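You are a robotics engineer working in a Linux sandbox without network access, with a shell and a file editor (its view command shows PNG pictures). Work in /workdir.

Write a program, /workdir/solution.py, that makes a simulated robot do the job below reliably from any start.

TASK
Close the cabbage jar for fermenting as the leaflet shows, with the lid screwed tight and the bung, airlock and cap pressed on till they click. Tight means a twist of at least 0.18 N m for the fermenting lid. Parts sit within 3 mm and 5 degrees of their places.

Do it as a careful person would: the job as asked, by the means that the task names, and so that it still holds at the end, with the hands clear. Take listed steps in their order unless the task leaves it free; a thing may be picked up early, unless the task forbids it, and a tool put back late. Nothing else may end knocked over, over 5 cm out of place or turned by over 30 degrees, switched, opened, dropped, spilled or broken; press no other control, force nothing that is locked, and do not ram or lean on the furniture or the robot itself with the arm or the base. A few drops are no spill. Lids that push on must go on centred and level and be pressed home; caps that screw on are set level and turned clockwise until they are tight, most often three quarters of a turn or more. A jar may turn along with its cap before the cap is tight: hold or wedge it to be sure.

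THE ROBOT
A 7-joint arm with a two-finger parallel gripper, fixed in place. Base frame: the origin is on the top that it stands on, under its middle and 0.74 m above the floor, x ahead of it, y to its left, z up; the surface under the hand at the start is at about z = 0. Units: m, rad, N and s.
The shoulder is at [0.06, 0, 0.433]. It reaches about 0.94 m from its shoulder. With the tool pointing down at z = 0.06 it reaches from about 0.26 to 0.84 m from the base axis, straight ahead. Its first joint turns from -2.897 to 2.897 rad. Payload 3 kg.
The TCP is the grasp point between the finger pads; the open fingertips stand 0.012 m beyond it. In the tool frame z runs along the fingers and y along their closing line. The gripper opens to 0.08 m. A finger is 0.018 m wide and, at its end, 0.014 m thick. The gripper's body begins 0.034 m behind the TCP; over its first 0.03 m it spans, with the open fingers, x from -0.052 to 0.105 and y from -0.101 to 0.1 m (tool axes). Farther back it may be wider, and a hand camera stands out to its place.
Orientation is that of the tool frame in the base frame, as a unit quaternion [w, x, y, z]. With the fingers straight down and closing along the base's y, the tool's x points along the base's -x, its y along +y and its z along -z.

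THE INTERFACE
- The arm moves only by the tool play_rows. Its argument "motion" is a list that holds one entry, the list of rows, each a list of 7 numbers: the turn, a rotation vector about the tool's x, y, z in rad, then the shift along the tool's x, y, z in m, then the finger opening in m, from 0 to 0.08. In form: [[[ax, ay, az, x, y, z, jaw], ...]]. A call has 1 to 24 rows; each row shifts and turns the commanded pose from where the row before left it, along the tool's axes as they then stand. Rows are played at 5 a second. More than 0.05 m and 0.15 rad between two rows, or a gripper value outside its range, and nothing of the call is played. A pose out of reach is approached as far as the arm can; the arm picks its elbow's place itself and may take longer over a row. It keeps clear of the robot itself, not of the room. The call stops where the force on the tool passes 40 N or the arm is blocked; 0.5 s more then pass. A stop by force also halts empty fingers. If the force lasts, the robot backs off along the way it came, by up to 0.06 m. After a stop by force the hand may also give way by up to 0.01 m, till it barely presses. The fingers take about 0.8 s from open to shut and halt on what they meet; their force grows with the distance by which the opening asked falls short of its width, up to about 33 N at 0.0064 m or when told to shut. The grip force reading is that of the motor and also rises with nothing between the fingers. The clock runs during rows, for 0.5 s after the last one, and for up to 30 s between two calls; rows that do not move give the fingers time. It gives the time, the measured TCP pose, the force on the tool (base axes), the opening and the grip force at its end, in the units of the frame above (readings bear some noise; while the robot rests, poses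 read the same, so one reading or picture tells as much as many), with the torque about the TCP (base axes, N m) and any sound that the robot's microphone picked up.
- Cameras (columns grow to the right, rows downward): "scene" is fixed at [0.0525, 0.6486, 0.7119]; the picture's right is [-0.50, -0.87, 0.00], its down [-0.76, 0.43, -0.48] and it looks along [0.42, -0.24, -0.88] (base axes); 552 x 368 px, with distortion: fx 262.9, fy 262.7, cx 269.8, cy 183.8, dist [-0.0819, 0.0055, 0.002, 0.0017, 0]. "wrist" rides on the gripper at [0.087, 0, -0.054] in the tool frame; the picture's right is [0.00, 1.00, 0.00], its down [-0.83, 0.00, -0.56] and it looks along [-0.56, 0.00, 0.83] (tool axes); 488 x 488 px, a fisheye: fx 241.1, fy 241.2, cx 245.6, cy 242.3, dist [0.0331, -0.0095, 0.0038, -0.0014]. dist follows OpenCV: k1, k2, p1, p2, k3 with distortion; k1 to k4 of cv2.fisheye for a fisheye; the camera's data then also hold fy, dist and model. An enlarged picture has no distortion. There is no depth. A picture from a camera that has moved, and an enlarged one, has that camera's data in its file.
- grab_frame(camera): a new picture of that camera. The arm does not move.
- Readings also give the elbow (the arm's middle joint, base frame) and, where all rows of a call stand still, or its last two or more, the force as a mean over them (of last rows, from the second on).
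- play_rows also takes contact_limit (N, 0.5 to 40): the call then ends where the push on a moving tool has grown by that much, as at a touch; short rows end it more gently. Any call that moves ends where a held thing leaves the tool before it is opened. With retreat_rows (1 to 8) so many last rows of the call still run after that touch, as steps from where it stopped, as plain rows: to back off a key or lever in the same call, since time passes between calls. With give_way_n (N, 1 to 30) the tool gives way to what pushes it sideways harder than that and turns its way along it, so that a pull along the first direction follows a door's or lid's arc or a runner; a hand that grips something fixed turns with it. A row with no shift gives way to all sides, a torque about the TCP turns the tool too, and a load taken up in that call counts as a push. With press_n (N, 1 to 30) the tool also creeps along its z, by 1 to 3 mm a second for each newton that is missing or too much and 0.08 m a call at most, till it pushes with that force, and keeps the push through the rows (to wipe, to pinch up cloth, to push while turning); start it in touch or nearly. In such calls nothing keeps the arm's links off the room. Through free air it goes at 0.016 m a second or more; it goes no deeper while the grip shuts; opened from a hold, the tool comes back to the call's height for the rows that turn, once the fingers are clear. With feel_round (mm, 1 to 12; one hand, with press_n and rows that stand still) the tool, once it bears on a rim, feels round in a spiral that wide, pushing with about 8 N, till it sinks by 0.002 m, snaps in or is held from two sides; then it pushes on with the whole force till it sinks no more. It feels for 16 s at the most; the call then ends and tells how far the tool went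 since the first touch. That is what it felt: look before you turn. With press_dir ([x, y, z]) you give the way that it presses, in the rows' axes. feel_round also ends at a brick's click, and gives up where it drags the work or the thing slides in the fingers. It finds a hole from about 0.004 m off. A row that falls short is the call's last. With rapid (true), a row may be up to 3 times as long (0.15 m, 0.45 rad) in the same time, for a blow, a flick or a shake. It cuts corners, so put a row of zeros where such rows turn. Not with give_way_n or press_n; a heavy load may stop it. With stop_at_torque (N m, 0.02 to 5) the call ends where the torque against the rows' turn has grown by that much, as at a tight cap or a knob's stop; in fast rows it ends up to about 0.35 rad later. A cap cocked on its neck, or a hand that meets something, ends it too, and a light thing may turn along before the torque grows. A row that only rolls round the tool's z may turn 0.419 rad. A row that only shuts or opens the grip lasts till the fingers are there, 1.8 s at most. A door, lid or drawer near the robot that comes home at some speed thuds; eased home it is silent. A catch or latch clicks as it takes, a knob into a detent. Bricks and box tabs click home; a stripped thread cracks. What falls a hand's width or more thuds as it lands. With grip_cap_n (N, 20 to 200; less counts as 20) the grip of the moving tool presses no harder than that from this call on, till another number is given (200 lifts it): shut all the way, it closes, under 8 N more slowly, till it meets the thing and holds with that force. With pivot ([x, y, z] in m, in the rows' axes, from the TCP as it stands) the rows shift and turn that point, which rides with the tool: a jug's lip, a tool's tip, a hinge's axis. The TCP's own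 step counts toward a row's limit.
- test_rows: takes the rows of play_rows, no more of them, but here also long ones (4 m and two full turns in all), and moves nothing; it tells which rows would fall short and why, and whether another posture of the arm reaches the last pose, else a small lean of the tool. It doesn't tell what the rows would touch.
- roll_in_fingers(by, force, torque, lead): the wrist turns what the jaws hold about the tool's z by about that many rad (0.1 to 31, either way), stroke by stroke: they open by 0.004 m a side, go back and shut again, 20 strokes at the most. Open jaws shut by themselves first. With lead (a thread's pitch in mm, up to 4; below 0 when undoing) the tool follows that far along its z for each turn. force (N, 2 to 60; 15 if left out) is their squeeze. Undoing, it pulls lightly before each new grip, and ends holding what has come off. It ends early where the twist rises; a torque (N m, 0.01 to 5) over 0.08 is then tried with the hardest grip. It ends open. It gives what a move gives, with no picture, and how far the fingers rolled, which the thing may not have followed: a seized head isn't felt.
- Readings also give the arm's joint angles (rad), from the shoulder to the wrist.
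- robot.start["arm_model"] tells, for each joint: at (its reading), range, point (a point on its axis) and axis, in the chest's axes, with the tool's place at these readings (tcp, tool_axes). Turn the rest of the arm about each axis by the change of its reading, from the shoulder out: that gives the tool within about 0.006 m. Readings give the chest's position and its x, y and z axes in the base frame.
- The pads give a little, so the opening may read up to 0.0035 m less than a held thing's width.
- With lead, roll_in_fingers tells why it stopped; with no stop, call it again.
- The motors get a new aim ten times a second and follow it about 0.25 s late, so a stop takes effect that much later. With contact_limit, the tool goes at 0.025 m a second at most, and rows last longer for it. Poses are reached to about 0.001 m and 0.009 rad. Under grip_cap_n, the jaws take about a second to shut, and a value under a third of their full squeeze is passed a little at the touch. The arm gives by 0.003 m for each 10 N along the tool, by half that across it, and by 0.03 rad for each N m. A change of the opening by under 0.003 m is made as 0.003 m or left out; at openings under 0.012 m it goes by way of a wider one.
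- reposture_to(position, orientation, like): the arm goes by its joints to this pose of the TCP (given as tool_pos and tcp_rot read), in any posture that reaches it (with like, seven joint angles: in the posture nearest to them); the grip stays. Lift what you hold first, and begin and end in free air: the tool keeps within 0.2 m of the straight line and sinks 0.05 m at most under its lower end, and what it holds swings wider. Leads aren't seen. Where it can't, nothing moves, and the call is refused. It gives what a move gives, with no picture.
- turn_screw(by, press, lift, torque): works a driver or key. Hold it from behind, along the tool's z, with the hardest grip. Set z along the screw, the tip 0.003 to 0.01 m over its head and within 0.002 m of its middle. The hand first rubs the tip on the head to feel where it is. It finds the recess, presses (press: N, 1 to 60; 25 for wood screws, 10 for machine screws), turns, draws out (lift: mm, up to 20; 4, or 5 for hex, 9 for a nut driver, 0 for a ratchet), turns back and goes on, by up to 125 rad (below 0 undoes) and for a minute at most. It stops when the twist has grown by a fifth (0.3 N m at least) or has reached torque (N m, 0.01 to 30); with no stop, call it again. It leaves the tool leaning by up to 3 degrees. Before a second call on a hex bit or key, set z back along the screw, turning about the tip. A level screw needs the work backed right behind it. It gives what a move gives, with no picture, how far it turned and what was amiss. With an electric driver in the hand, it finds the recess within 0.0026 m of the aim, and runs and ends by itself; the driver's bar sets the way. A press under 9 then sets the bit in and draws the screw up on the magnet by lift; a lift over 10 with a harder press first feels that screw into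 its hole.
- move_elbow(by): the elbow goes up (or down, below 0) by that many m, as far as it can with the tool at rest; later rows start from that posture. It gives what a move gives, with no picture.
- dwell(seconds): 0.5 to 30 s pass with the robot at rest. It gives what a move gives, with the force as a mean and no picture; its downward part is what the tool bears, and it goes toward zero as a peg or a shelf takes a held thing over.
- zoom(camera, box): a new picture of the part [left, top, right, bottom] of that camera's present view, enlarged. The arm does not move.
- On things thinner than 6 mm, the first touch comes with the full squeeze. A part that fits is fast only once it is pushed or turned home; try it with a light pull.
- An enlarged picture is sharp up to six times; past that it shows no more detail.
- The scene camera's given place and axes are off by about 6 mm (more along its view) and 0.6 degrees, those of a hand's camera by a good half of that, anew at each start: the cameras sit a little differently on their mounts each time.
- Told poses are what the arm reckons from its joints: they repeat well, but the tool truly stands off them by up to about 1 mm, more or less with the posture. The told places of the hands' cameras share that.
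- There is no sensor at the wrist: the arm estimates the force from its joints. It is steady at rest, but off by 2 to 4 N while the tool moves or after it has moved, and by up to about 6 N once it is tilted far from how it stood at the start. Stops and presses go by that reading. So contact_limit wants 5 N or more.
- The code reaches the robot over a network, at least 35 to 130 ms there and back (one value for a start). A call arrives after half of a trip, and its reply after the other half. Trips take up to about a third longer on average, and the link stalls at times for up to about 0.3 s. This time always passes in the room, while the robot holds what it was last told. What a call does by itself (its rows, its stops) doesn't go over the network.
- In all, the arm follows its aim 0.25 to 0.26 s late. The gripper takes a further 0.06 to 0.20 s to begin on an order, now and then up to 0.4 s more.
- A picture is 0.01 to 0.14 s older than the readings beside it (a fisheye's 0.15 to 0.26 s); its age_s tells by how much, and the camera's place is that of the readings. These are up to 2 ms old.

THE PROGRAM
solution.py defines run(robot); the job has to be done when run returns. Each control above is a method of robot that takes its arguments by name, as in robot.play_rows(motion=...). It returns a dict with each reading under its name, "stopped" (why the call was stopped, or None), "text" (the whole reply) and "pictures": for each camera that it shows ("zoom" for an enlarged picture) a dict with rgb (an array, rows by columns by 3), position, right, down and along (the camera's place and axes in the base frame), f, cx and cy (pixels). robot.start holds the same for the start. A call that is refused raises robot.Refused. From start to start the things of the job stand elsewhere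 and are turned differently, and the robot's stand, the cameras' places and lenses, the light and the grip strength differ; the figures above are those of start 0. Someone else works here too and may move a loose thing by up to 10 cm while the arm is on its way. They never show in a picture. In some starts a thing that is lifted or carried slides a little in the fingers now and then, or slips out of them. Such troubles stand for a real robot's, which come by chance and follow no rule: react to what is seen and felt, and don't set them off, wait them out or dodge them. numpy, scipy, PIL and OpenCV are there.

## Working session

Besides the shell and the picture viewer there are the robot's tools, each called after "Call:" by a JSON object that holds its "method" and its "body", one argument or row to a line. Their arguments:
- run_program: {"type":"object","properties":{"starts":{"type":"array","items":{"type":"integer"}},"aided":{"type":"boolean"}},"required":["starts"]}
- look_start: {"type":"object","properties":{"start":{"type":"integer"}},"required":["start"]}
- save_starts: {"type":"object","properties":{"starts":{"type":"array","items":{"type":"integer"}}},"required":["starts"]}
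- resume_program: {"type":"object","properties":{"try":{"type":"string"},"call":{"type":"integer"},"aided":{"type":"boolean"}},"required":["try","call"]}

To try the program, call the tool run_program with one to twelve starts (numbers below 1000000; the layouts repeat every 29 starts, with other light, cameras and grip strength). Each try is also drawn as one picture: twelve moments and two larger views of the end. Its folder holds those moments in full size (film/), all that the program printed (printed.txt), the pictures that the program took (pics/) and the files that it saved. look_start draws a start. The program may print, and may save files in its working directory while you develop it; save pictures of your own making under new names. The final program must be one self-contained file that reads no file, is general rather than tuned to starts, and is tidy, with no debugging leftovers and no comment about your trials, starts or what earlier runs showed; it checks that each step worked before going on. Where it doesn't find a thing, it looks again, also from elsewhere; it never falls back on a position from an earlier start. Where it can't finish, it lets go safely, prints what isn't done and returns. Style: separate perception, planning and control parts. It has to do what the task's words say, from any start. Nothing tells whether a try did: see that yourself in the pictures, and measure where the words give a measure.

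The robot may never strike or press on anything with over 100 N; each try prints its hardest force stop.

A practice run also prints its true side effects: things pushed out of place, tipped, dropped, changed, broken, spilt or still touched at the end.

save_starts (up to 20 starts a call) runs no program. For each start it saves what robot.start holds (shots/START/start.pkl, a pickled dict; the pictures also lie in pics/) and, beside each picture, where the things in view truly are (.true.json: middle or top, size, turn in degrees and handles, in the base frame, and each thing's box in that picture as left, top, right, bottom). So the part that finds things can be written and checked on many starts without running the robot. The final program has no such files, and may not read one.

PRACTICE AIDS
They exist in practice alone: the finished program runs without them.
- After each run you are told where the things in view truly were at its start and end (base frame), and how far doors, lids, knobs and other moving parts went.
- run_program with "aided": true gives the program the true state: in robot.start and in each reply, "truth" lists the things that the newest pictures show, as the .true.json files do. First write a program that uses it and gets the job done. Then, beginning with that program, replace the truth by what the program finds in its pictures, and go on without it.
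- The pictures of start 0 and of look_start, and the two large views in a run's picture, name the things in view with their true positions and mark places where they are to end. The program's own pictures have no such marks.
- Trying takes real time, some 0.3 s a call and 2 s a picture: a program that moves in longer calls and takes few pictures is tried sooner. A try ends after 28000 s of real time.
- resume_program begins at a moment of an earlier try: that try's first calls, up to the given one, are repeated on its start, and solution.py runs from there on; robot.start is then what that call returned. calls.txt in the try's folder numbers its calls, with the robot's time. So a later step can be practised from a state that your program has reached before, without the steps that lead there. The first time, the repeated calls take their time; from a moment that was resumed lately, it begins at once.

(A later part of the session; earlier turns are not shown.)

View /workdir/tmp/m1.png

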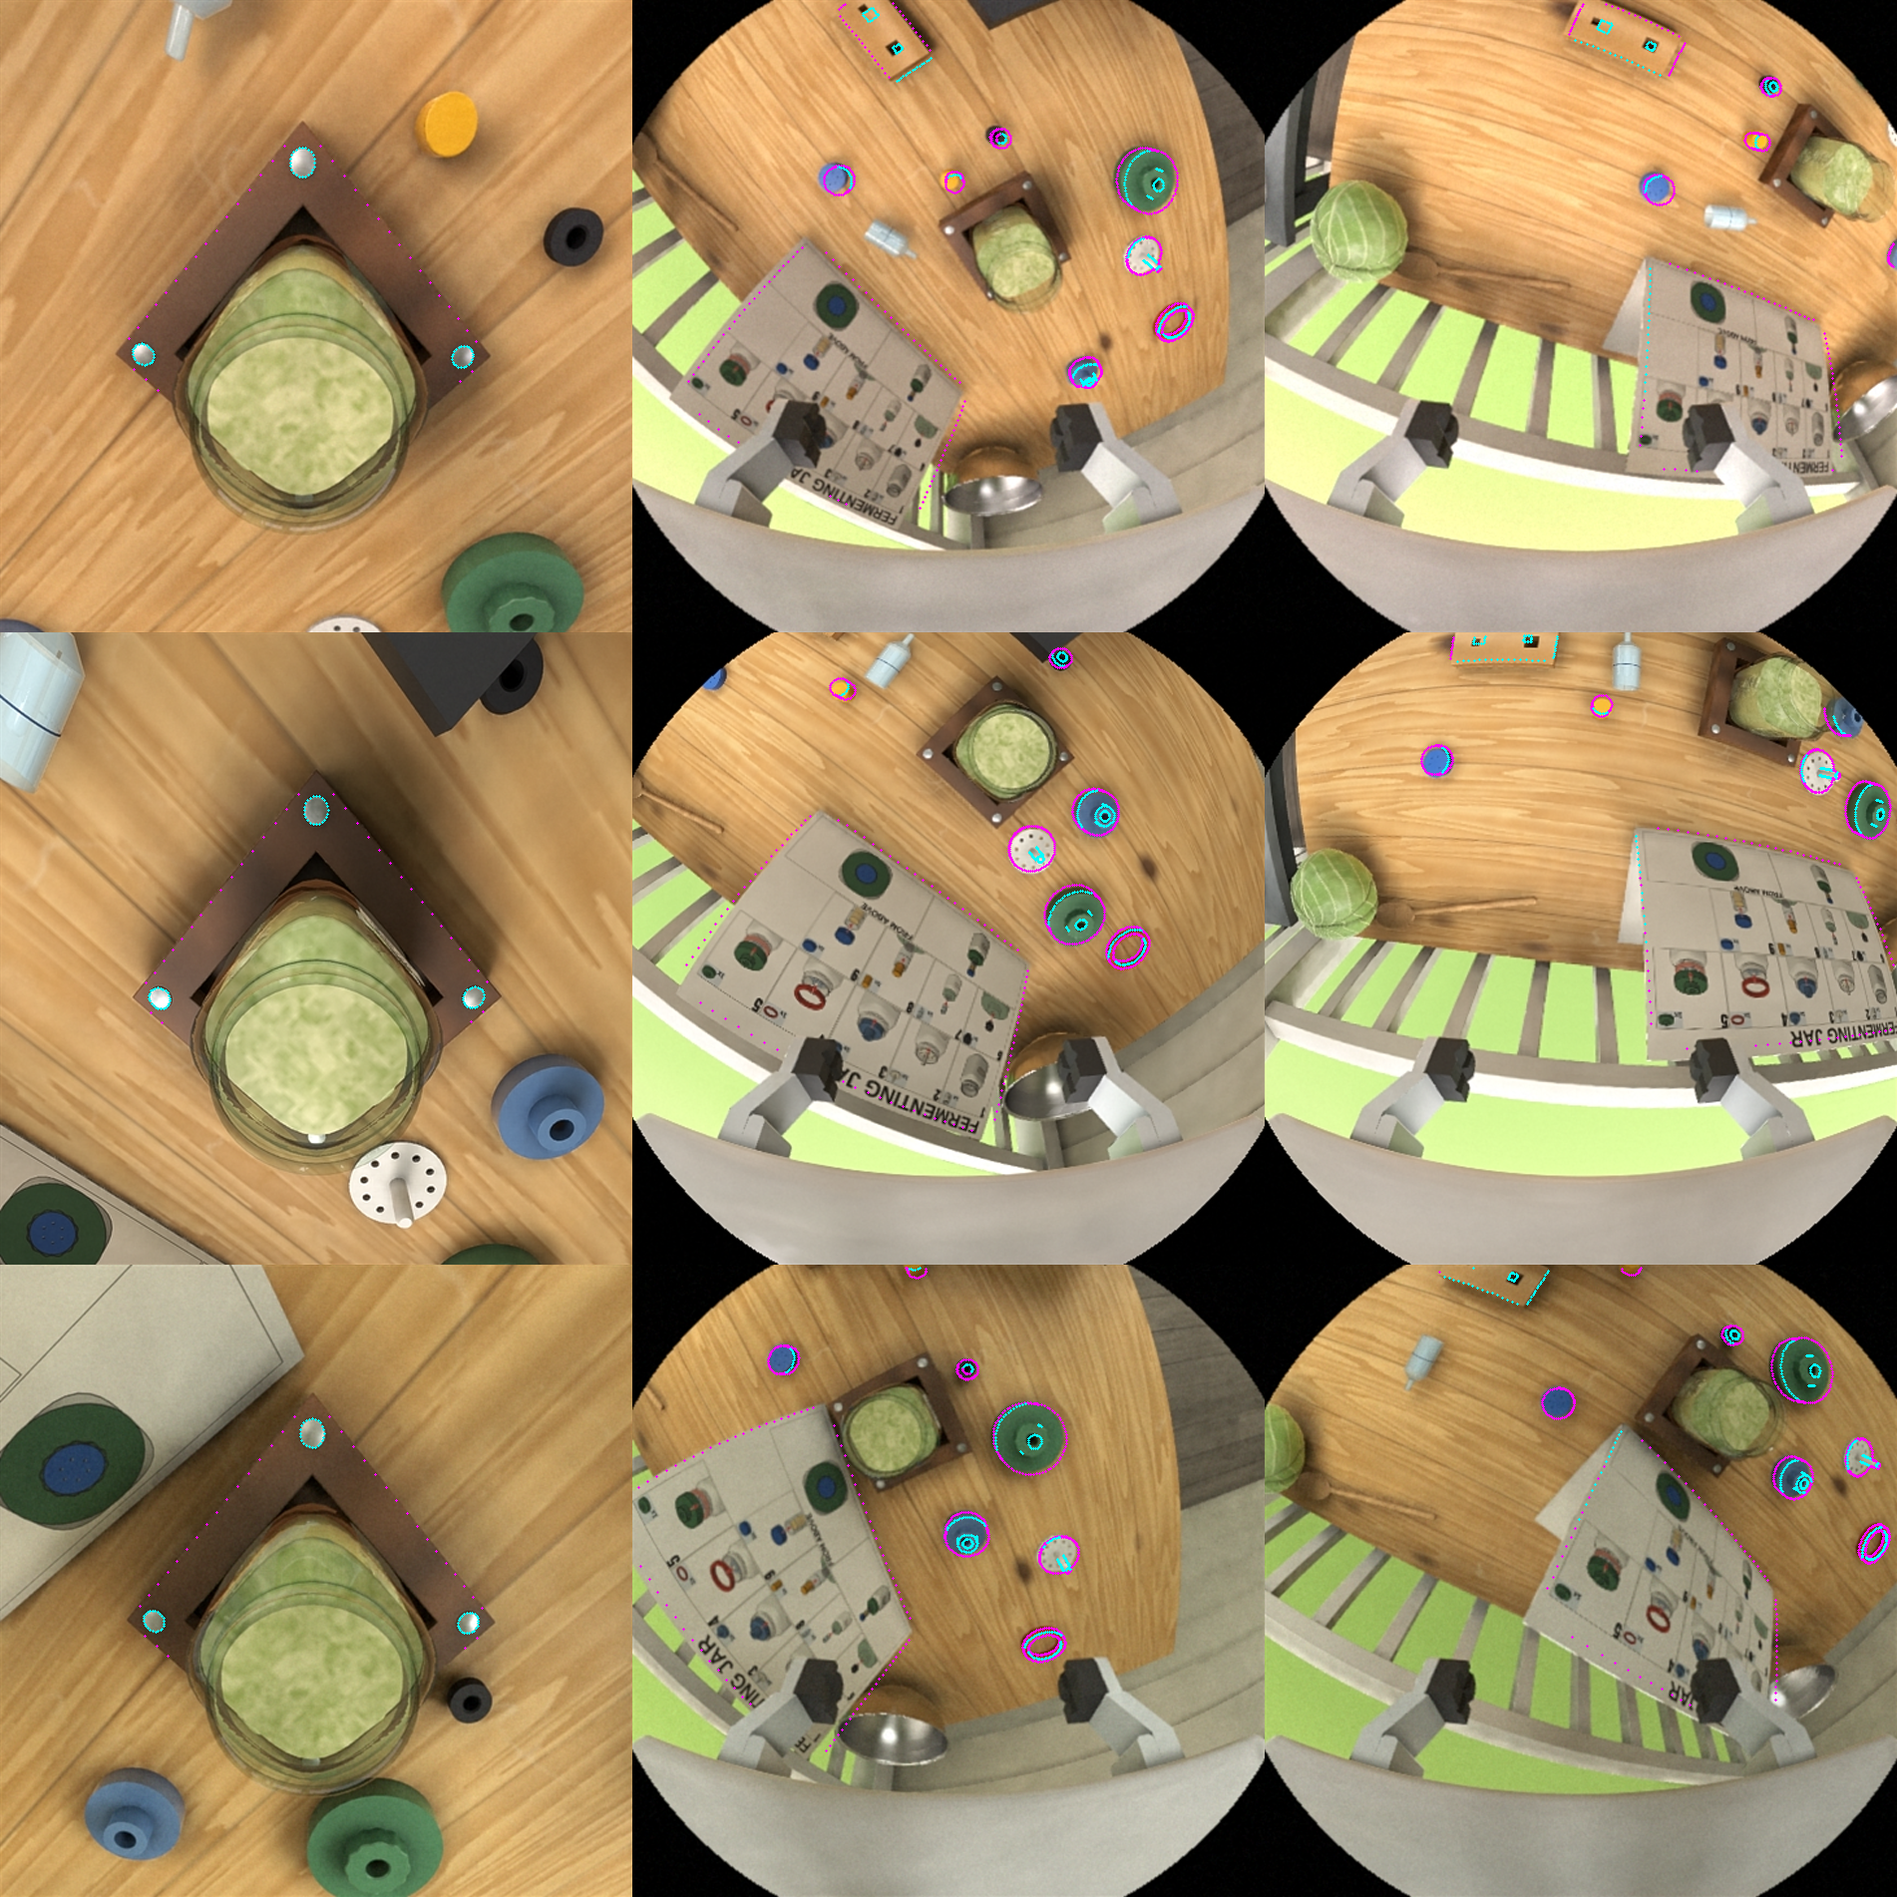

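```bash
cd /workdir; ls; wc -l src/*; cat src/00_head.py src/10_things.py
```

```text
body.py
collect.py
colstat.py
data.py
dev.py
dv.py
kin0.py
lib0.py
meas.py
meas2.py
meas3.py
pics
runs
shots
show.py
solution.py
src
start0
t1.py
tmp
tools.py
top.py
  118 src/00_head.py
  203 src/10_things.py
  317 src/20_see.py
   87 src/30_kin.py
  725 total
"""Close the cabbage jar for fermenting, in the order of the leaflet.

Sections: shared geometry, perception, planning, control, and the job itself.
Lengths are in metres unless they pass through mm(); poses are in the base frame.
"""
import itertools
from dataclasses import dataclass, field

import cv2
import numpy as np
from scipy import ndimage
from scipy.optimize import least_squares
from scipy.spatial.transform import Rotation

# ======================================================================================
# Shared geometry
# ======================================================================================

X, Y, Z = np.eye(3)


class Trouble(Exception):
    """A step did not work out; the message says what was seen or felt."""


def mm(*values):
    return np.squeeze(np.array(values, float)) / 1000.0


def norm(v):
    return np.linalg.norm(v, axis=-1)


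def unit(v):
    return v / np.maximum(norm(v), 1e-12)[..., None]


def flat(v):
    return np.asarray(v, float) * (1, 1, 0)


def heading(angle):
    return np.stack([np.cos(angle), np.sin(angle), np.zeros_like(angle, float)], -1)


def bearing(v):
    return np.arctan2(v[..., 1], v[..., 0])


def wrap(angle):
    return (angle + np.pi) % (2 * np.pi) - np.pi


def turn(vector):
    return Rotation.from_rotvec(vector).as_matrix()


def turn_vector(matrix):
    return Rotation.from_matrix(matrix).as_rotvec()


def turn_between(a, b):
    """The shortest turn that takes the unit vector a to the unit vector b."""
    axis = np.cross(a, b)
    if norm(axis) < 1e-9:
        axis = np.cross(a, X if abs(a[0]) < 0.9 else Y)
    return turn(unit(axis) * np.arccos(np.clip(a @ b, -1, 1)))


def hand_down(yaw, tilt=0.0):
    """Tool axes with the camera side towards yaw; a positive tilt lifts the camera."""
    x = heading(yaw)
    return np.stack([x, np.cross(-Z, x), -Z], 1) @ turn(Y * tilt)


class Pose:
    """A place and a set of axes (the columns of R)."""

    def __init__(self, p=(0, 0, 0), R=None):
        self.p = np.array(p, float)
        self.R = np.eye(3) if R is None else np.array(R, float)

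    def __matmul__(self, other):
        if isinstance(other, Pose):
            return Pose(self.p + self.R @ other.p, self.R @ other.R)
        return np.asarray(other) @ self.R.T + self.p

    def __add__(self, shift):
        return Pose(self.p + shift, self.R)

    @property
    def axis(self):
        return self.R[:, 2]

    @property
    def lean(self):
        return np.arccos(np.clip(self.R[2, 2], -1, 1))

    def inverse(self):
        return Pose(-self.p @ self.R, self.R.T)

    def local(self, points):
        return (points - self.p) @ self.R

    def at_height(self, z):
        return Pose((self.p[0], self.p[1], z), self.R)

    def turned(self, vector, about=None):
        """This pose after a turn (base axes) about a point, by default its own place."""
        about = self.p if about is None else about
        return Pose(about + turn(vector) @ (self.p - about), turn(vector) @ self.R)

    def towards(self, other, share):
        return Pose(self.p + share * (other.p - self.p),
                    self.R @ turn(share * turn_vector(self.R.T @ other.R)))

    def gap(self, other):
        return norm(other.p - self.p), norm(turn_vector(self.R.T @ other.R))


class Box:
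    def __init__(self, low, high, pose=None):
        low, high = np.array(low, float), np.array(high, float)
        self.half = (high - low) / 2
        self.pose = (pose or Pose()) @ Pose((high + low) / 2)

    def moved(self, pose):
        return Box(-self.half, self.half, pose @ self.pose)

    def distance(self, points):
        excess = abs(self.pose.local(points)) - self.half
        return norm(np.maximum(excess, 0)) + np.minimum(excess.max(-1), 0)

    def hides(self, points, eye):
        """Whether the way from each point to the eye passes through this solid's box."""
        start = self.pose.local(points)
        way = self.pose.local(eye) - start + 1e-12
        a, b = (-self.half - start) / way, (self.half - start) / way
        return np.maximum(np.minimum(a, b).max(-1), 0) < np.minimum(np.maximum(a, b).min(-1), 1)

    def skin(self, spacing):
        """Points all over the surface."""
        ticks = [np.linspace(-h, h, int(np.ceil(2 * h / spacing)) + 1) for h in self.half]
        points = np.stack(np.meshgrid(*ticks), -1).reshape(-1, 3)
        return self.pose @ points[(abs(points) >= self.half - 1e-9).any(1)]


class Tube(Box):
    """A cylinder along z, solid or with a bore."""

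    def __init__(self, bottom, top, radius, bore=0.0, pose=None):
        super().__init__((-radius, -radius, bottom), (radius, radius, top), pose)
        self.radius, self.bore = radius, bore

    def moved(self, pose):
        return Tube(-self.half[2], self.half[2], self.radius, self.bore, pose @ self.pose)

    def distance(self, points):
        local = self.pose.local(points)
        r = norm(local[..., :2])
        across = np.maximum(r - self.radius, self.bore - r if self.bore else -np.inf)
        along = abs(local[..., 2]) - self.half[2]
        return (np.hypot(np.maximum(across, 0), np.maximum(along, 0))
                + np.minimum(np.maximum(across, along), 0))

    def skin(self, spacing):
        count = max(6, int(np.ceil(2 * np.pi * self.radius / spacing)))
        ring = self.radius * heading(np.arange(count) * 2 * np.pi / count)
        heights = np.linspace(-1, 1, int(np.ceil(2 * self.half[2] / spacing)) + 1) * self.half[2]
        return self.pose @ np.concatenate([ring + z * Z for z in heights])


def distance(solids, points):
    nearest = np.full(np.shape(points)[:-1], np.inf)
    for solid in solids:
        nearest = np.minimum(nearest, solid.distance(points))
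    return nearest


def circle(radius, z, centre=(0, 0)):
    """Points and tangents of a level circle, given in mm."""
    angles = np.linspace(0, 2 * np.pi, int(np.clip(2.5 * radius, 24, 72)), endpoint=False)
    return mm(*centre, z) + mm(radius) * heading(angles), heading(angles + np.pi / 2)


def polygon(*corners, count=16):
    """Points and tangents along a closed polygon, given in mm."""
    corners = mm(*corners)
    sides = np.roll(corners, -1, 0) - corners
    shares = np.linspace(0.08, 0.92, count)[None, :, None]
    points = corners[:, None] + shares * sides[:, None]
    return points.reshape(-1, 3), np.repeat(unit(sides), count, 0)


def rectangle(half_x, half_y, z, x=0.0, count=16):
    return polygon(*[(x + i * half_x, j * half_y, z)
                     for i, j in ((1, 1), (-1, 1), (-1, -1), (1, -1))], count=count)


@dataclass(eq=False)
class Shape:
    """A rigid thing: its solids, the lines that show on it, and its colour.

    The colour is a range for log(R/G), log(B/G) and log(G), each less the table top's value.
    """
    solids: list
    lines: list
    colour: tuple
    see_through: bool = False

    def at(self, pose):
        return [solid.moved(pose) for solid in self.solids]

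    @property
    def size(self):
        return max(norm(points).max() for points, _ in self.lines)


def turned_shape(sections, rims, colour, see_through=False):
    """A round thing from sections (bottom, top, radius, bore) and rims (radius, z), in mm."""
    return Shape([Tube(*mm(*section)) for section in sections],
                 [circle(*rim) for rim in rims], colour, see_through)


WOOD = ((-0.10, 0.10), (-0.20, 0.16), (-1.0, 0.7))
KRAUT = ((-0.42, -0.15), (-0.15, 0.22), (-0.4, 0.8))
SHADOW = ((-0.3, 0.5), (-0.4, 0.6), (-4.0, -0.85))

HOLDER = Shape(
    [Box(mm(-70, -70, 0), mm(70, 70, 30))],
    [rectangle(70, 70, 30)]
    + [circle(5.5, 30.5, centre) for centre in itertools.product((-60, 60), repeat=2)],
    ((-0.12, 0.35), (0.05, 0.5), (-2.2, -0.45)))
GLASS = [Box(mm(-47, -47, 10), mm(47, 47, 122)), Tube(*mm(122, 148, 43))]
BLOCK = Shape(
    [Box(mm(-65, -30, 0), mm(65, 30, 22))],
    [rectangle(65, 30, 22), rectangle(4.5, 4.5, 22, -30, 5), rectangle(7, 7, 22, 30, 5)],
    WOOD)
LEAFLET_SLOPE = np.radians(27)
LEAFLET = Shape(
    [Box(mm(-210, 0, 0), mm(210, 4, 297), Pose(R=turn(-X * LEAFLET_SLOPE))),
     Box(mm(-210, 0, 0), mm(210, 193, 4))],
    [polygon((-210, 0, 0), (210, 0, 0), (210, 135, 265), (-210, 135, 265), count=24)],
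    ((-0.30, -0.10), (0.18, 0.48), (-0.9, 0.7)))


@dataclass(eq=False)
class Part:
    """A part of the kit. Its frame sits in the middle of its foot, z along its axis."""
    name: str
    shape: Shape
    seat: float            # height of its foot in the closed jar
    mouth: float           # height of its foot where it first meets what it goes on
    grip: float            # how far above its foot the TCP takes it
    floor: float           # the fingertips stay higher above its foot than this
    width: float           # what the fingers close on
    squeeze: float         # opening asked for while it is held
    offset: float = 0.0    # from its axis to the place where it is gripped

    @property
    def radius(self):
        return max(solid.radius for solid in self.shape.solids)

    @property
    def height(self):
        return max(solid.pose.p[2] + solid.half[2] for solid in self.shape.solids)

    def middle(self, pose):
        return pose @ (Z * self.height / 2)


DISC = Part("follower disc", turned_shape(
    [(0, 3.3, 34), (3.3, 47, 6), (47, 49, 4.5)], [(34, 0), (34, 3.3), (4.1, 49)],
    ((-0.29, -0.13), (0.24, 0.48), (-0.3, 0.9))),
    *mm(95, 148, 41, 12, 12, 0))
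WEIGHT = Part("weight", turned_shape(
    [(0, 20, 32, 7), (20, 40, 14, 7)], [(32, 0), (32, 20), (14, 40), (7, 40)],
    ((-0.72, -0.28), (0.46, 0.80), (-1.3, 0.3))),
    *mm(98.5, 148, 42, 22, 28, 0))
SEAL = Part("rim seal", turned_shape(
    [(0, 11, 43, 34)], [(43, 0), (43, 11), (34, 0), (34, 11)],
    ((0.25, 1.4), (-0.35, 0.35), (-1.8, 0.3))),
    *mm(140, 148, 16, 3, 9, 0, 38.5))
LID = Part("lid", turned_shape(
    [(0, 25, 47.5), (25, 42, 21.5, 8)], [(47.5, 0), (47.5, 25), (8.8, 42)],
    ((-1.0, -0.42), (-0.05, 0.40), (-1.5, 0.3))),
    *mm(130, 151, 40.5, 27, 44, 0))
BUNG = Part("bung", turned_shape(
    [(0, 9.4, 7.5, 4.7), (9.4, 21.4, 12.5, 4.7)], [(7.5, 0), (12.5, 9.4), (12.5, 21.4), (6, 21.4)],
    ((-0.45, 0.02), (0.08, 0.75), (-4.0, -0.7))),
    *mm(162.6, 172, 25, 12, 25, 21.5))
AIRLOCK = Part("airlock", turned_shape(
    [(0, 17, 4.5), (17, 23, 10), (23, 28, 15), (28, 79, 17)],
    [(17, 28), (17, 52), (17, 79), (15, 79), (3.5, 0)],
    ((-0.48, -0.22), (0.30, 0.62), (-0.35, 0.9)), see_through=True),
    *mm(167, 184, 59, 30, 34, 28))
BELL = Part("bell", turned_shape(
    [(0, 31, 11.5)], [(11.5, 0), (11.5, 30.5)],
    ((-0.08, 0.4), (-3.5, -0.25), (-1.5, 0.8))),
    *mm(202, 246, 33, 20, 23, 17))
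CAP = Part("cap", turned_shape(
    [(0, 15, 20)], [(20, 0), (20, 14.5)],
    ((-1.3, -0.38), (0.74, 1.5), (-1.5, 0.4))),
    *mm(235, 246, 15, 2, 40, 33))
PARTS = (DISC, WEIGHT, SEAL, LID, BUNG, AIRLOCK, BELL, CAP)

CAMERA_PLACE = mm(87, 0, -54)
HAND_BODY = [Box(mm(-32, -101, -100), mm(32, 101, -34)),
             Box(mm(-52, -22, -100), mm(-20, 22, -45)),
             Box(mm(30, -12, -112), mm(80, 12, -66)),
             Box(mm(68, -22, -92), mm(116, 22, -40)),
             Box(mm(-24, -92, -142), mm(24, 92, -100)),
             Tube(*mm(-160, -100, 46))]


def fingers(opening):
    """The two fingers, in the tool frame; they widen towards the hand."""
    steps = ((-9, 12, 0, 14, 9), (-18, -9, 2, 22, 10), (-34, -18, 6, 33, 11))
    return [Box(mm(-half, inner, bottom), mm(half, outer, top),
                Pose(side * Y * opening / 2, turn(Z * np.pi * (side < 0))))
            for side in (1, -1) for bottom, top, inner, outer, half in steps]
```

```bash
cd /workdir; cat src/20_see.py src/30_kin.py
```

```text
# ======================================================================================
# Perception
# ======================================================================================

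class Camera:
    """What this start has taught about a camera: its mounting error and its colour cast."""

    def __init__(self):
        self.error = np.zeros(6)
        self.wood_seen = []

    @property
    def wood(self):
        return np.median(self.wood_seen, 0) if self.wood_seen else np.array([0.24, -0.45, 4.95])


class View:
    """A picture with its geometry. hand lists the robot's own solids in front of it."""

    def __init__(self, picture, camera, hand=()):
        self.camera, self.hand = camera, list(hand)
        axes = np.transpose([picture["right"], picture["down"], picture["along"]])
        self.told = Pose(picture["position"], Rotation.from_matrix(axes).as_matrix())
        self.focal = np.array([picture["f"], picture.get("fy", picture["f"])], float)
        self.centre = np.array([picture["cx"], picture["cy"]], float)
        self.fisheye = picture.get("model") == "fisheye"
        self.dist = np.array(picture.get("dist", np.zeros(5)), float)
        self.rgb = np.ascontiguousarray(picture["rgb"], np.uint8)
        self.size = np.array(self.rgb.shape[1::-1])
        red, green, blue = np.moveaxis(np.log(cv2.GaussianBlur(
            self.rgb.astype(np.float32), (0, 0), 0.6) + 6), 2, 0)
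        self.tint = np.stack([red - green, blue - green, green], -1)
        self.cache = {}

    def learn_wood(self):
        woody = ((self.tint > (0.12, -0.9, 4.0)) & (self.tint < (0.5, -0.22, 6.0))).all(-1)
        if woody.mean() > 0.05:
            self.camera.wood_seen.append(np.median(self.tint[woody], 0))

    def pose(self, error=None):
        error = self.camera.error if error is None else error
        return self.told @ Pose(error[:3], turn(error[3:]))

    @property
    def eye(self):
        return self.pose().p

    def pixel_size(self, point):
        """The length at a point that one pixel spans."""
        return norm(point - self.eye) / self.focal[0]

    def project(self, points, error=None):
        """Pixel coordinates; far outside the picture for points that the lens cannot see."""
        local = self.pose(error).local(points)
        across = np.maximum(norm(local[..., :2]), 1e-9)
        angle = np.arctan2(across, local[..., 2])
        if self.fisheye:
            bent = angle * np.polyval([*self.dist[::-1], 1], angle ** 2)
            plane = local[..., :2] * (bent / across)[..., None]
        else:
            plane = local[..., :2] / np.maximum(local[..., 2:], 1e-6)
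            if self.dist.any():
                k1, k2, p1, p2, k3 = self.dist
                r2 = (plane ** 2).sum(-1, keepdims=True)
                plane = (plane * (1 + r2 * (k1 + r2 * (k2 + r2 * k3)) + 2 * (plane @ (p2, p1))[..., None])
                         + r2 * (p2, p1))
        return np.where((angle < 1.06)[..., None], plane * self.focal + self.centre, -1e4)

    def at_height(self, pixels, z):
        """The points at height z that the pixels look at (NaN above the horizon)."""
        plane = ((np.reshape(pixels, (-1, 2)) - self.centre) / self.focal)[:, None]
        undistort = cv2.fisheye.undistortPoints if self.fisheye else cv2.undistortPoints
        plane = undistort(plane, np.eye(3), self.dist)[:, 0]
        pose = self.pose()
        rays = np.c_[plane, np.ones(len(plane))] @ pose.R.T
        length = np.where(rays[:, 2] < -0.05, (z - pose.p[2]) / np.minimum(rays[:, 2], -0.05), np.nan)
        return pose.p + rays * length[:, None]

    def contains(self, pixels, border=2):
        return ((pixels >= border) & (pixels <= self.size - 1 - border)).all(-1)

    def shows(self, points, screens=()):
        """Whether the points are in the picture, and behind neither the hand nor a screen."""
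        shown, eye = self.contains(self.project(points)), self.eye
        for solid in [*self.hand, *screens]:
            shown &= ~solid.hides(points, eye)
        return shown

    def _cached(self, key, make):
        if key not in self.cache:
            self.cache[key] = make()
        return self.cache[key]

    def likeness(self, colour, blur=0):
        """How well each pixel matches a colour range, 0 to 1."""
        def make():
            if blur:
                return cv2.GaussianBlur(self.likeness(colour), (0, 0), blur)
            low, high = np.transpose(colour) + self.camera.wood
            depth = np.minimum(self.tint - low, high - self.tint) / (0.06, 0.08, 0.25)
            return np.clip(depth + 0.5, 0, 1).min(-1).astype(np.float32)
        return self._cached((colour, blur), make)

    @property
    def lab(self):
        return self._cached("lab", lambda: cv2.GaussianBlur(
            cv2.cvtColor(self.rgb, cv2.COLOR_RGB2LAB) * np.float32([0.6, 1, 1]), (0, 0), 0.8))

    def edge_field(self, blur):
        """Saturated structure tensor (xx, xy, yy), spread out so that near misses score."""
        def make():
            if blur:
                return cv2.GaussianBlur(self.edge_field(0), (0, 0), blur) * np.float32(np.sqrt(blur))
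            gx, gy = (cv2.Sobel(self.lab, -1, *order, scale=1 / 8) for order in ((1, 0), (0, 1)))
            tensor = np.stack([(a * b).sum(-1) for a, b in ((gx, gx), (gx, gy), (gy, gy))], -1)
            return tensor / (tensor[..., :1] + tensor[..., 2:] + 16)
        return self._cached(("edges", blur), make)

    def find_edges(self, pixels, normals, reach):
        """Offset along each normal to the best edge within reach, and that edge's contrast."""
        ticks = np.arange(-reach - 1.5, reach + 1.51, 0.5)
        line = pixels[:, None] + ticks[None, :, None] * normals[:, None]
        side = (normals[:, ::-1] * (1, -1))[:, None]
        profile = sum(sample(self.lab, line + k * side) for k in (-1.5, 0, 1.5)) / 3
        step = norm(profile[:, 4:] - profile[:, :-4])
        before, here, after, ticks = step[:, :-2], step[:, 1:-1], step[:, 2:], ticks[3:-3]
        merit = (np.minimum(here, 20) * ((here >= before) & (here > after))
                 * np.exp(-0.5 * (ticks / (0.7 * reach)) ** 2))
        pick = np.arange(len(pixels)), merit.argmax(1)
        a, b, c = before[pick], here[pick], after[pick]
        offset = ticks[pick[1]] + 0.25 * (a - c) / np.minimum(a - 2 * b + c, -1e-6)
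        found = merit[pick] > 0
        return np.where(found, offset, 0), np.where(found, b, 0)


def sample(image, pixels):
    """Bilinear lookup for any array of pixel coordinates; zero outside the picture."""
    points = np.reshape(pixels, (-1, 2)).astype(np.float32)
    padded = np.resize(points, (len(points) // 1024 + 1, 1024, 2))
    values = cv2.remap(image, padded, None, cv2.INTER_LINEAR).reshape(-1, *image.shape[2:])
    return values[:len(points)].reshape(*np.shape(pixels)[:-1], *image.shape[2:])


class Outline:
    """The points of a shape's edges that a view shows, in the shape's own frame."""

    def __init__(self, view, shape, pose, screens=()):
        eye = pose.local(view.eye)
        lines = shape.lines + [line for solid in shape.solids for line in self._flanks(solid, eye)]
        points, tangents = (np.concatenate(column) for column in zip(*lines))
        sight = unit(eye - points)
        across = unit(np.cross(tangents, sight))
        way = np.linspace(0, 2, 81)[None, 1:, None] ** 2 * shape.size / 2 * sight[:, None]
        open_to_eye = distance(shape.solids, points[:, None] + way).min(1) > -3e-4
        through = np.concatenate([way, -way], 1)
        covered = [distance(shape.solids, (points + side * 0.0015 * across)[:, None] + through).min(1) < 0
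                   for side in (1, -1)]
        across[covered[0]] *= -1
        border = covered[0] != covered[1]
        keep = open_to_eye & view.shows(pose @ points, screens)
        self.share = keep.sum() / max(open_to_eye.sum(), 1)
        self.view, self.points, self.border = view, points[keep], border[keep]
        self.pixels = view.project(pose @ self.points)
        along = unit(view.project(pose @ (points + 1e-4 * tangents)[keep]) - self.pixels)
        outward = view.project(pose @ (points + 1e-4 * across)[keep]) - self.pixels
        self.normals = along[:, ::-1] * (1, -1)
        self.normals *= np.where((self.normals * outward).sum(1) < 0, -1, 1)[:, None]

    @staticmethod
    def _flanks(solid, eye):
        if not isinstance(solid, Tube) or solid.half[2] < 0.0035 or norm(eye[:2]) < 1.05 * solid.radius:
            return []
        heights = np.linspace(-0.8, 0.8, int(solid.half[2] / 0.001))[:, None] * solid.half[2] * Z
        spread = np.arccos(solid.radius / norm(eye[:2]))
        return [(solid.pose @ (solid.radius * heading(bearing(eye) + side * spread) + heights),
                 np.tile(Z, (len(heights), 1))) for side in (1, -1)]

    def edge_score(self, pixels, blur):
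        nx, ny = self.normals.T
        weights = np.stack([nx * nx, 2 * nx * ny, ny * ny], -1)
        return (sample(self.view.edge_field(blur), pixels) * weights).sum(-1).mean(-1)

    def colour_score(self, pixels, colour, blur, depth):
        """The shape's colour just inside its border, less that just outside."""
        if not self.border.any():
            return np.zeros(pixels.shape[:-2])
        likeness, pixels = self.view.likeness(colour, blur), pixels[..., self.border, :]
        step = depth * self.normals[self.border]
        return (sample(likeness, pixels - step) - sample(likeness, pixels + step)).mean(-1)


@dataclass
class Fit:
    pose: Pose
    edges: float = 0.0     # share of the outline that lies on an edge in the picture
    colour: float = 0.0    # contrast of the shape's colour across its border
    share: float = 0.0     # share of the outline that nothing hides
    pixel: float = 1.0     # size of a pixel at the shape

    @property
    def score(self):
        return (self.edges + self.colour) / 2


class Matcher:
    """Fits a shape to one view, starting from a guess.

    spread gives the guess's uncertainty as three shifts and three turns, in the given axes and
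    about the given pivot; a zero holds that freedom fixed.
    """

    def __init__(self, view, shape, guess, spread, axes=None, pivot=None, screens=()):
        self.view, self.shape, self.screens = view, shape, screens
        self.frame = Pose(guess.p if pivot is None else pivot, axes)
        self.guess = self.frame.inverse() @ guess
        self.spread = np.array(spread, float)
        self.pixel = view.pixel_size(guess.p)
        self.state = np.zeros(6)

    @property
    def pose(self):
        change = self.state * self.spread
        return self.frame @ Pose(change[:3], turn(change[3:])) @ self.guess

    def _outline(self):
        return Outline(self.view, self.shape, self.pose, self.screens)

    def _pixels(self, outline, states):
        change = states * self.spread
        points = (self.guess @ outline.points) @ turn(change[:, 3:]).transpose(0, 2, 1)
        return self.view.project(self.frame @ (points + change[:, None, :3]))

    def search(self):
        """Random search from coarse to fine, on colour and edges."""
        lever = np.repeat((1, self.shape.size / 2), 3)
        stride = self.spread * lever / self.pixel
        random, reach, outline = np.random.default_rng(0), stride.max(), self._outline()
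        count = min(60 * 2 ** np.count_nonzero(stride > 0.2 * reach), 700)
        while reach > 0.7 and len(outline.points) > 10:
            blur = 2 ** int(np.clip(np.log2(reach / 2), 0, 3))
            states = random.normal(size=(count, 6)) * np.minimum(1, reach / np.maximum(stride, 1e-9))
            states = self.state + states * (stride > 0) * (np.arange(count) > 0)[:, None]
            pixels = self._pixels(outline, states)
            score = outline.edge_score(pixels, blur) - 0.006 * (states ** 2).sum(1)
            if not self.shape.colour is WOOD:
                score += outline.colour_score(pixels, self.shape.colour, blur, 1.5 * blur)
            self.state = states[score.argmax()]
            reach /= 2.2
        return self

    def refine(self):
        """Robust least squares on the distances to the nearest edges."""
        slack = max(0.6, 1.2e-4 / self.pixel)
        for reach in (5 * slack, 3 * slack):
            outline = self._outline()
            if len(outline.points) <= 10:
                break
            for _ in range(3):
                pixels = self._pixels(outline, self.state + np.r_[np.zeros((1, 6)), 0.01 * np.eye(6)])
                slopes = ((pixels[1:] - pixels[0]) * outline.normals).sum(-1).T / 0.01
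                offset, contrast = self.view.find_edges(pixels[0], outline.normals, np.ceil(reach))
                step = np.zeros(6)
                for _ in range(3):
                    weight = np.clip(contrast / 8, 0, 1) / (1 + ((offset - slopes @ step) / slack) ** 2)
                    weighted = slopes.T * weight * 40 / len(weight) / slack ** 2
                    step = np.linalg.solve(weighted @ slopes + np.eye(6), weighted @ offset - self.state)
                self.state = self.state + step
        return self

    def result(self):
        outline = self._outline()
        if len(outline.points) <= 10:
            return Fit(self.pose)
        slack = max(1.0, 3e-4 / self.pixel)
        offset, contrast = self.view.find_edges(outline.pixels, outline.normals, np.ceil(2 * slack))
        edges = (np.clip(contrast / 3 - 0.7, 0, 1) * (abs(offset) <= slack)).mean()
        colour = outline.colour_score(outline.pixels, self.shape.colour, 0, max(1.5, 0.001 / self.pixel))
        return Fit(self.pose, edges, float(colour), outline.share, self.pixel)


def match(*args, **options):
    return Matcher(*args, **options).search().refine().result()


def on_table(shift, turn_spread=0.0):
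    """The spread of something that can only slide and turn on the table."""
    return (shift, shift, 0, 0, 0, turn_spread)


def blobs(view, colour, z, area, wood_around=0.3):
    """Patches of a colour that have about the given area, if they lie at height z, and wood
    around them. Gives each one's place and the heading of its longest extent."""
    mask = cv2.morphologyEx((view.likeness(colour) > 0.5).astype(np.uint8), cv2.MORPH_CLOSE, np.ones((3, 3)))
    count, labels, stats, centres = cv2.connectedComponentsWithStats(mask)
    found = []
    for label, place in zip(range(1, count), view.at_height(centres, z)[1:]):
        if not norm(flat(place)) < 1.15:
            continue
        pixel = view.pixel_size(place)
        if stats[label, 4] < 8 or not 0.15 < stats[label, 4] * pixel ** 2 / area < 4:
            continue
        if not view.shows(place):
            continue
        rows, columns = np.nonzero(labels == label)
        pixels = np.c_[columns, rows].astype(np.float32)
        hull = cv2.convexHull(pixels)[:, 0]
        around = hull + unit(hull - centres[label]) * max(3, 0.008 / pixel)
        around = np.linspace(around, np.roll(around, 1, 0), 4).reshape(-1, 2)
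        if sample(view.likeness(WOOD), around).mean() < wood_around:
            continue
        points = view.at_height(pixels[::len(pixels) // 300 + 1], z)
        if np.isfinite(points).all():
            direction = np.linalg.eigh(np.cov(points.T))[1][:, -1]
            found.append((view.at_height((hull.min(0) + hull.max(0)) / 2, z)[0], bearing(direction)))
    return found


# ======================================================================================
# Planning
# ======================================================================================

class Kinematics:
    """Forward and inverse kinematics from the arm model, for many postures at once."""

    JOINT_MARGIN = 0.06

    def __init__(self, start):
        model = start["arm_model"]
        chest = Pose(start["chest position"], np.transpose(start["chest axes"]))
        self.rest = np.array(model["at"])
        self.low, self.high = np.transpose(model["range"])
        self.points = chest @ np.array(model["point"])
        self.axes = unit(np.array(model["axis"]) @ chest.R.T)
        tool_axes = Rotation.from_matrix(np.transpose(model["tool_axes"])).as_matrix()
        self.tool = chest @ Pose(model["tcp"], tool_axes)
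        self.cross = np.array([np.cross(np.eye(3), axis) for axis in self.axes])
        self.foot = flat(self.points[0])

    def chain(self, q):
        """Joint places (n, 7, 3), joint axes (n, 7, 3), TCP places and tool axes."""
        q = np.atleast_2d(q)
        R = np.broadcast_to(np.eye(3), (len(q), 3, 3))
        shift = np.zeros((len(q), 3))
        places, axes = [], []
        for j, K in enumerate(self.cross):
            place = shift + R @ self.points[j]
            places.append(place)
            axes.append(R @ self.axes[j])
            angle = (q[:, j] - self.rest[j])[:, None, None]
            R = R @ (np.eye(3) + np.sin(angle) * K + (1 - np.cos(angle)) * (K @ K))
            shift = place - R @ self.points[j]
        return np.stack(places, 1), np.stack(axes, 1), shift + R @ self.tool.p, R @ self.tool.R

    def pose(self, q):
        _, _, p, R = self.chain(q)
        return Pose(p[0], R[0])

    def solve(self, p, R, seed, rounds=40):
        """Postures near the seeds that reach the poses (p, R), and which of them do."""
        low, high = self.low + self.JOINT_MARGIN, self.high - self.JOINT_MARGIN
        q = np.clip(np.atleast_2d(seed), low, high)
        p, R = np.broadcast_to(p, (len(q), 3)), np.broadcast_to(R, (len(q), 3, 3))
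        reached = np.zeros(len(q), bool)
        for _ in range(rounds):
            todo = np.flatnonzero(~reached)
            if not len(todo):
                break
            places, axes, tcp, tool = self.chain(q[todo])
            error = np.c_[p[todo] - tcp, 0.3 * turn_vector(R[todo] @ tool.transpose(0, 2, 1))]
            reached[todo] = norm(error) < 3e-4
            columns = np.concatenate([np.cross(axes, tcp[:, None] - places), 0.3 * axes], 2)
            for _ in range(2):
                normal = columns.transpose(0, 2, 1) @ columns + 2e-4 * np.eye(6)
                step = (columns @ np.linalg.solve(normal, error[..., None]))[..., 0]
                stuck = ((q[todo] <= low) & (step < 0)) | ((q[todo] >= high) & (step > 0))
                if not stuck.any():
                    break
                columns = columns * ~stuck[..., None]
            step *= np.minimum(1, 0.4 / np.maximum(abs(step).max(1), 1e-9))[:, None]
            q[todo] = np.clip(q[todo] + step, low, high)
        return q, reached

    def seeds(self, p, R, swivel=0.0):
        """Elbow-up postures from which to solve for the poses; swivel leans the elbow."""
        p, R = np.atleast_2d(p), np.reshape(R, (-1, 3, 3))
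        wrist = p - 0.2 * R[:, :, 2] - self.foot
        reach = norm(flat(wrist))
        q = np.zeros((len(p), 7))
        q[:, 0] = bearing(wrist) - swivel
        q[:, 1] = np.interp(reach, (0.2, 0.5, 0.8), (-0.3, 0.4, 1.1))
        q[:, 2] = swivel
        q[:, 3] = np.interp(reach, (0.2, 0.5, 0.8), (2.8, 2.1, 0.8))
        q[:, 5] = np.interp(reach, (0.2, 0.5, 0.8), (0.3, 0.7, 1.2))
        left = self.chain(q)[3].transpose(0, 2, 1) @ R
        roll = np.arctan2(left[:, 1, 0] - left[:, 0, 1], left[:, 0, 0] + left[:, 1, 1])
        middle = (self.low[6] + self.high[6]) / 2
        q[:, 6] = middle + wrap(roll - middle)
        return q

    def slack(self, q):
        """How far the nearest joint is from its limit."""
        return np.minimum(q - self.low, self.high - q).min(-1)
```

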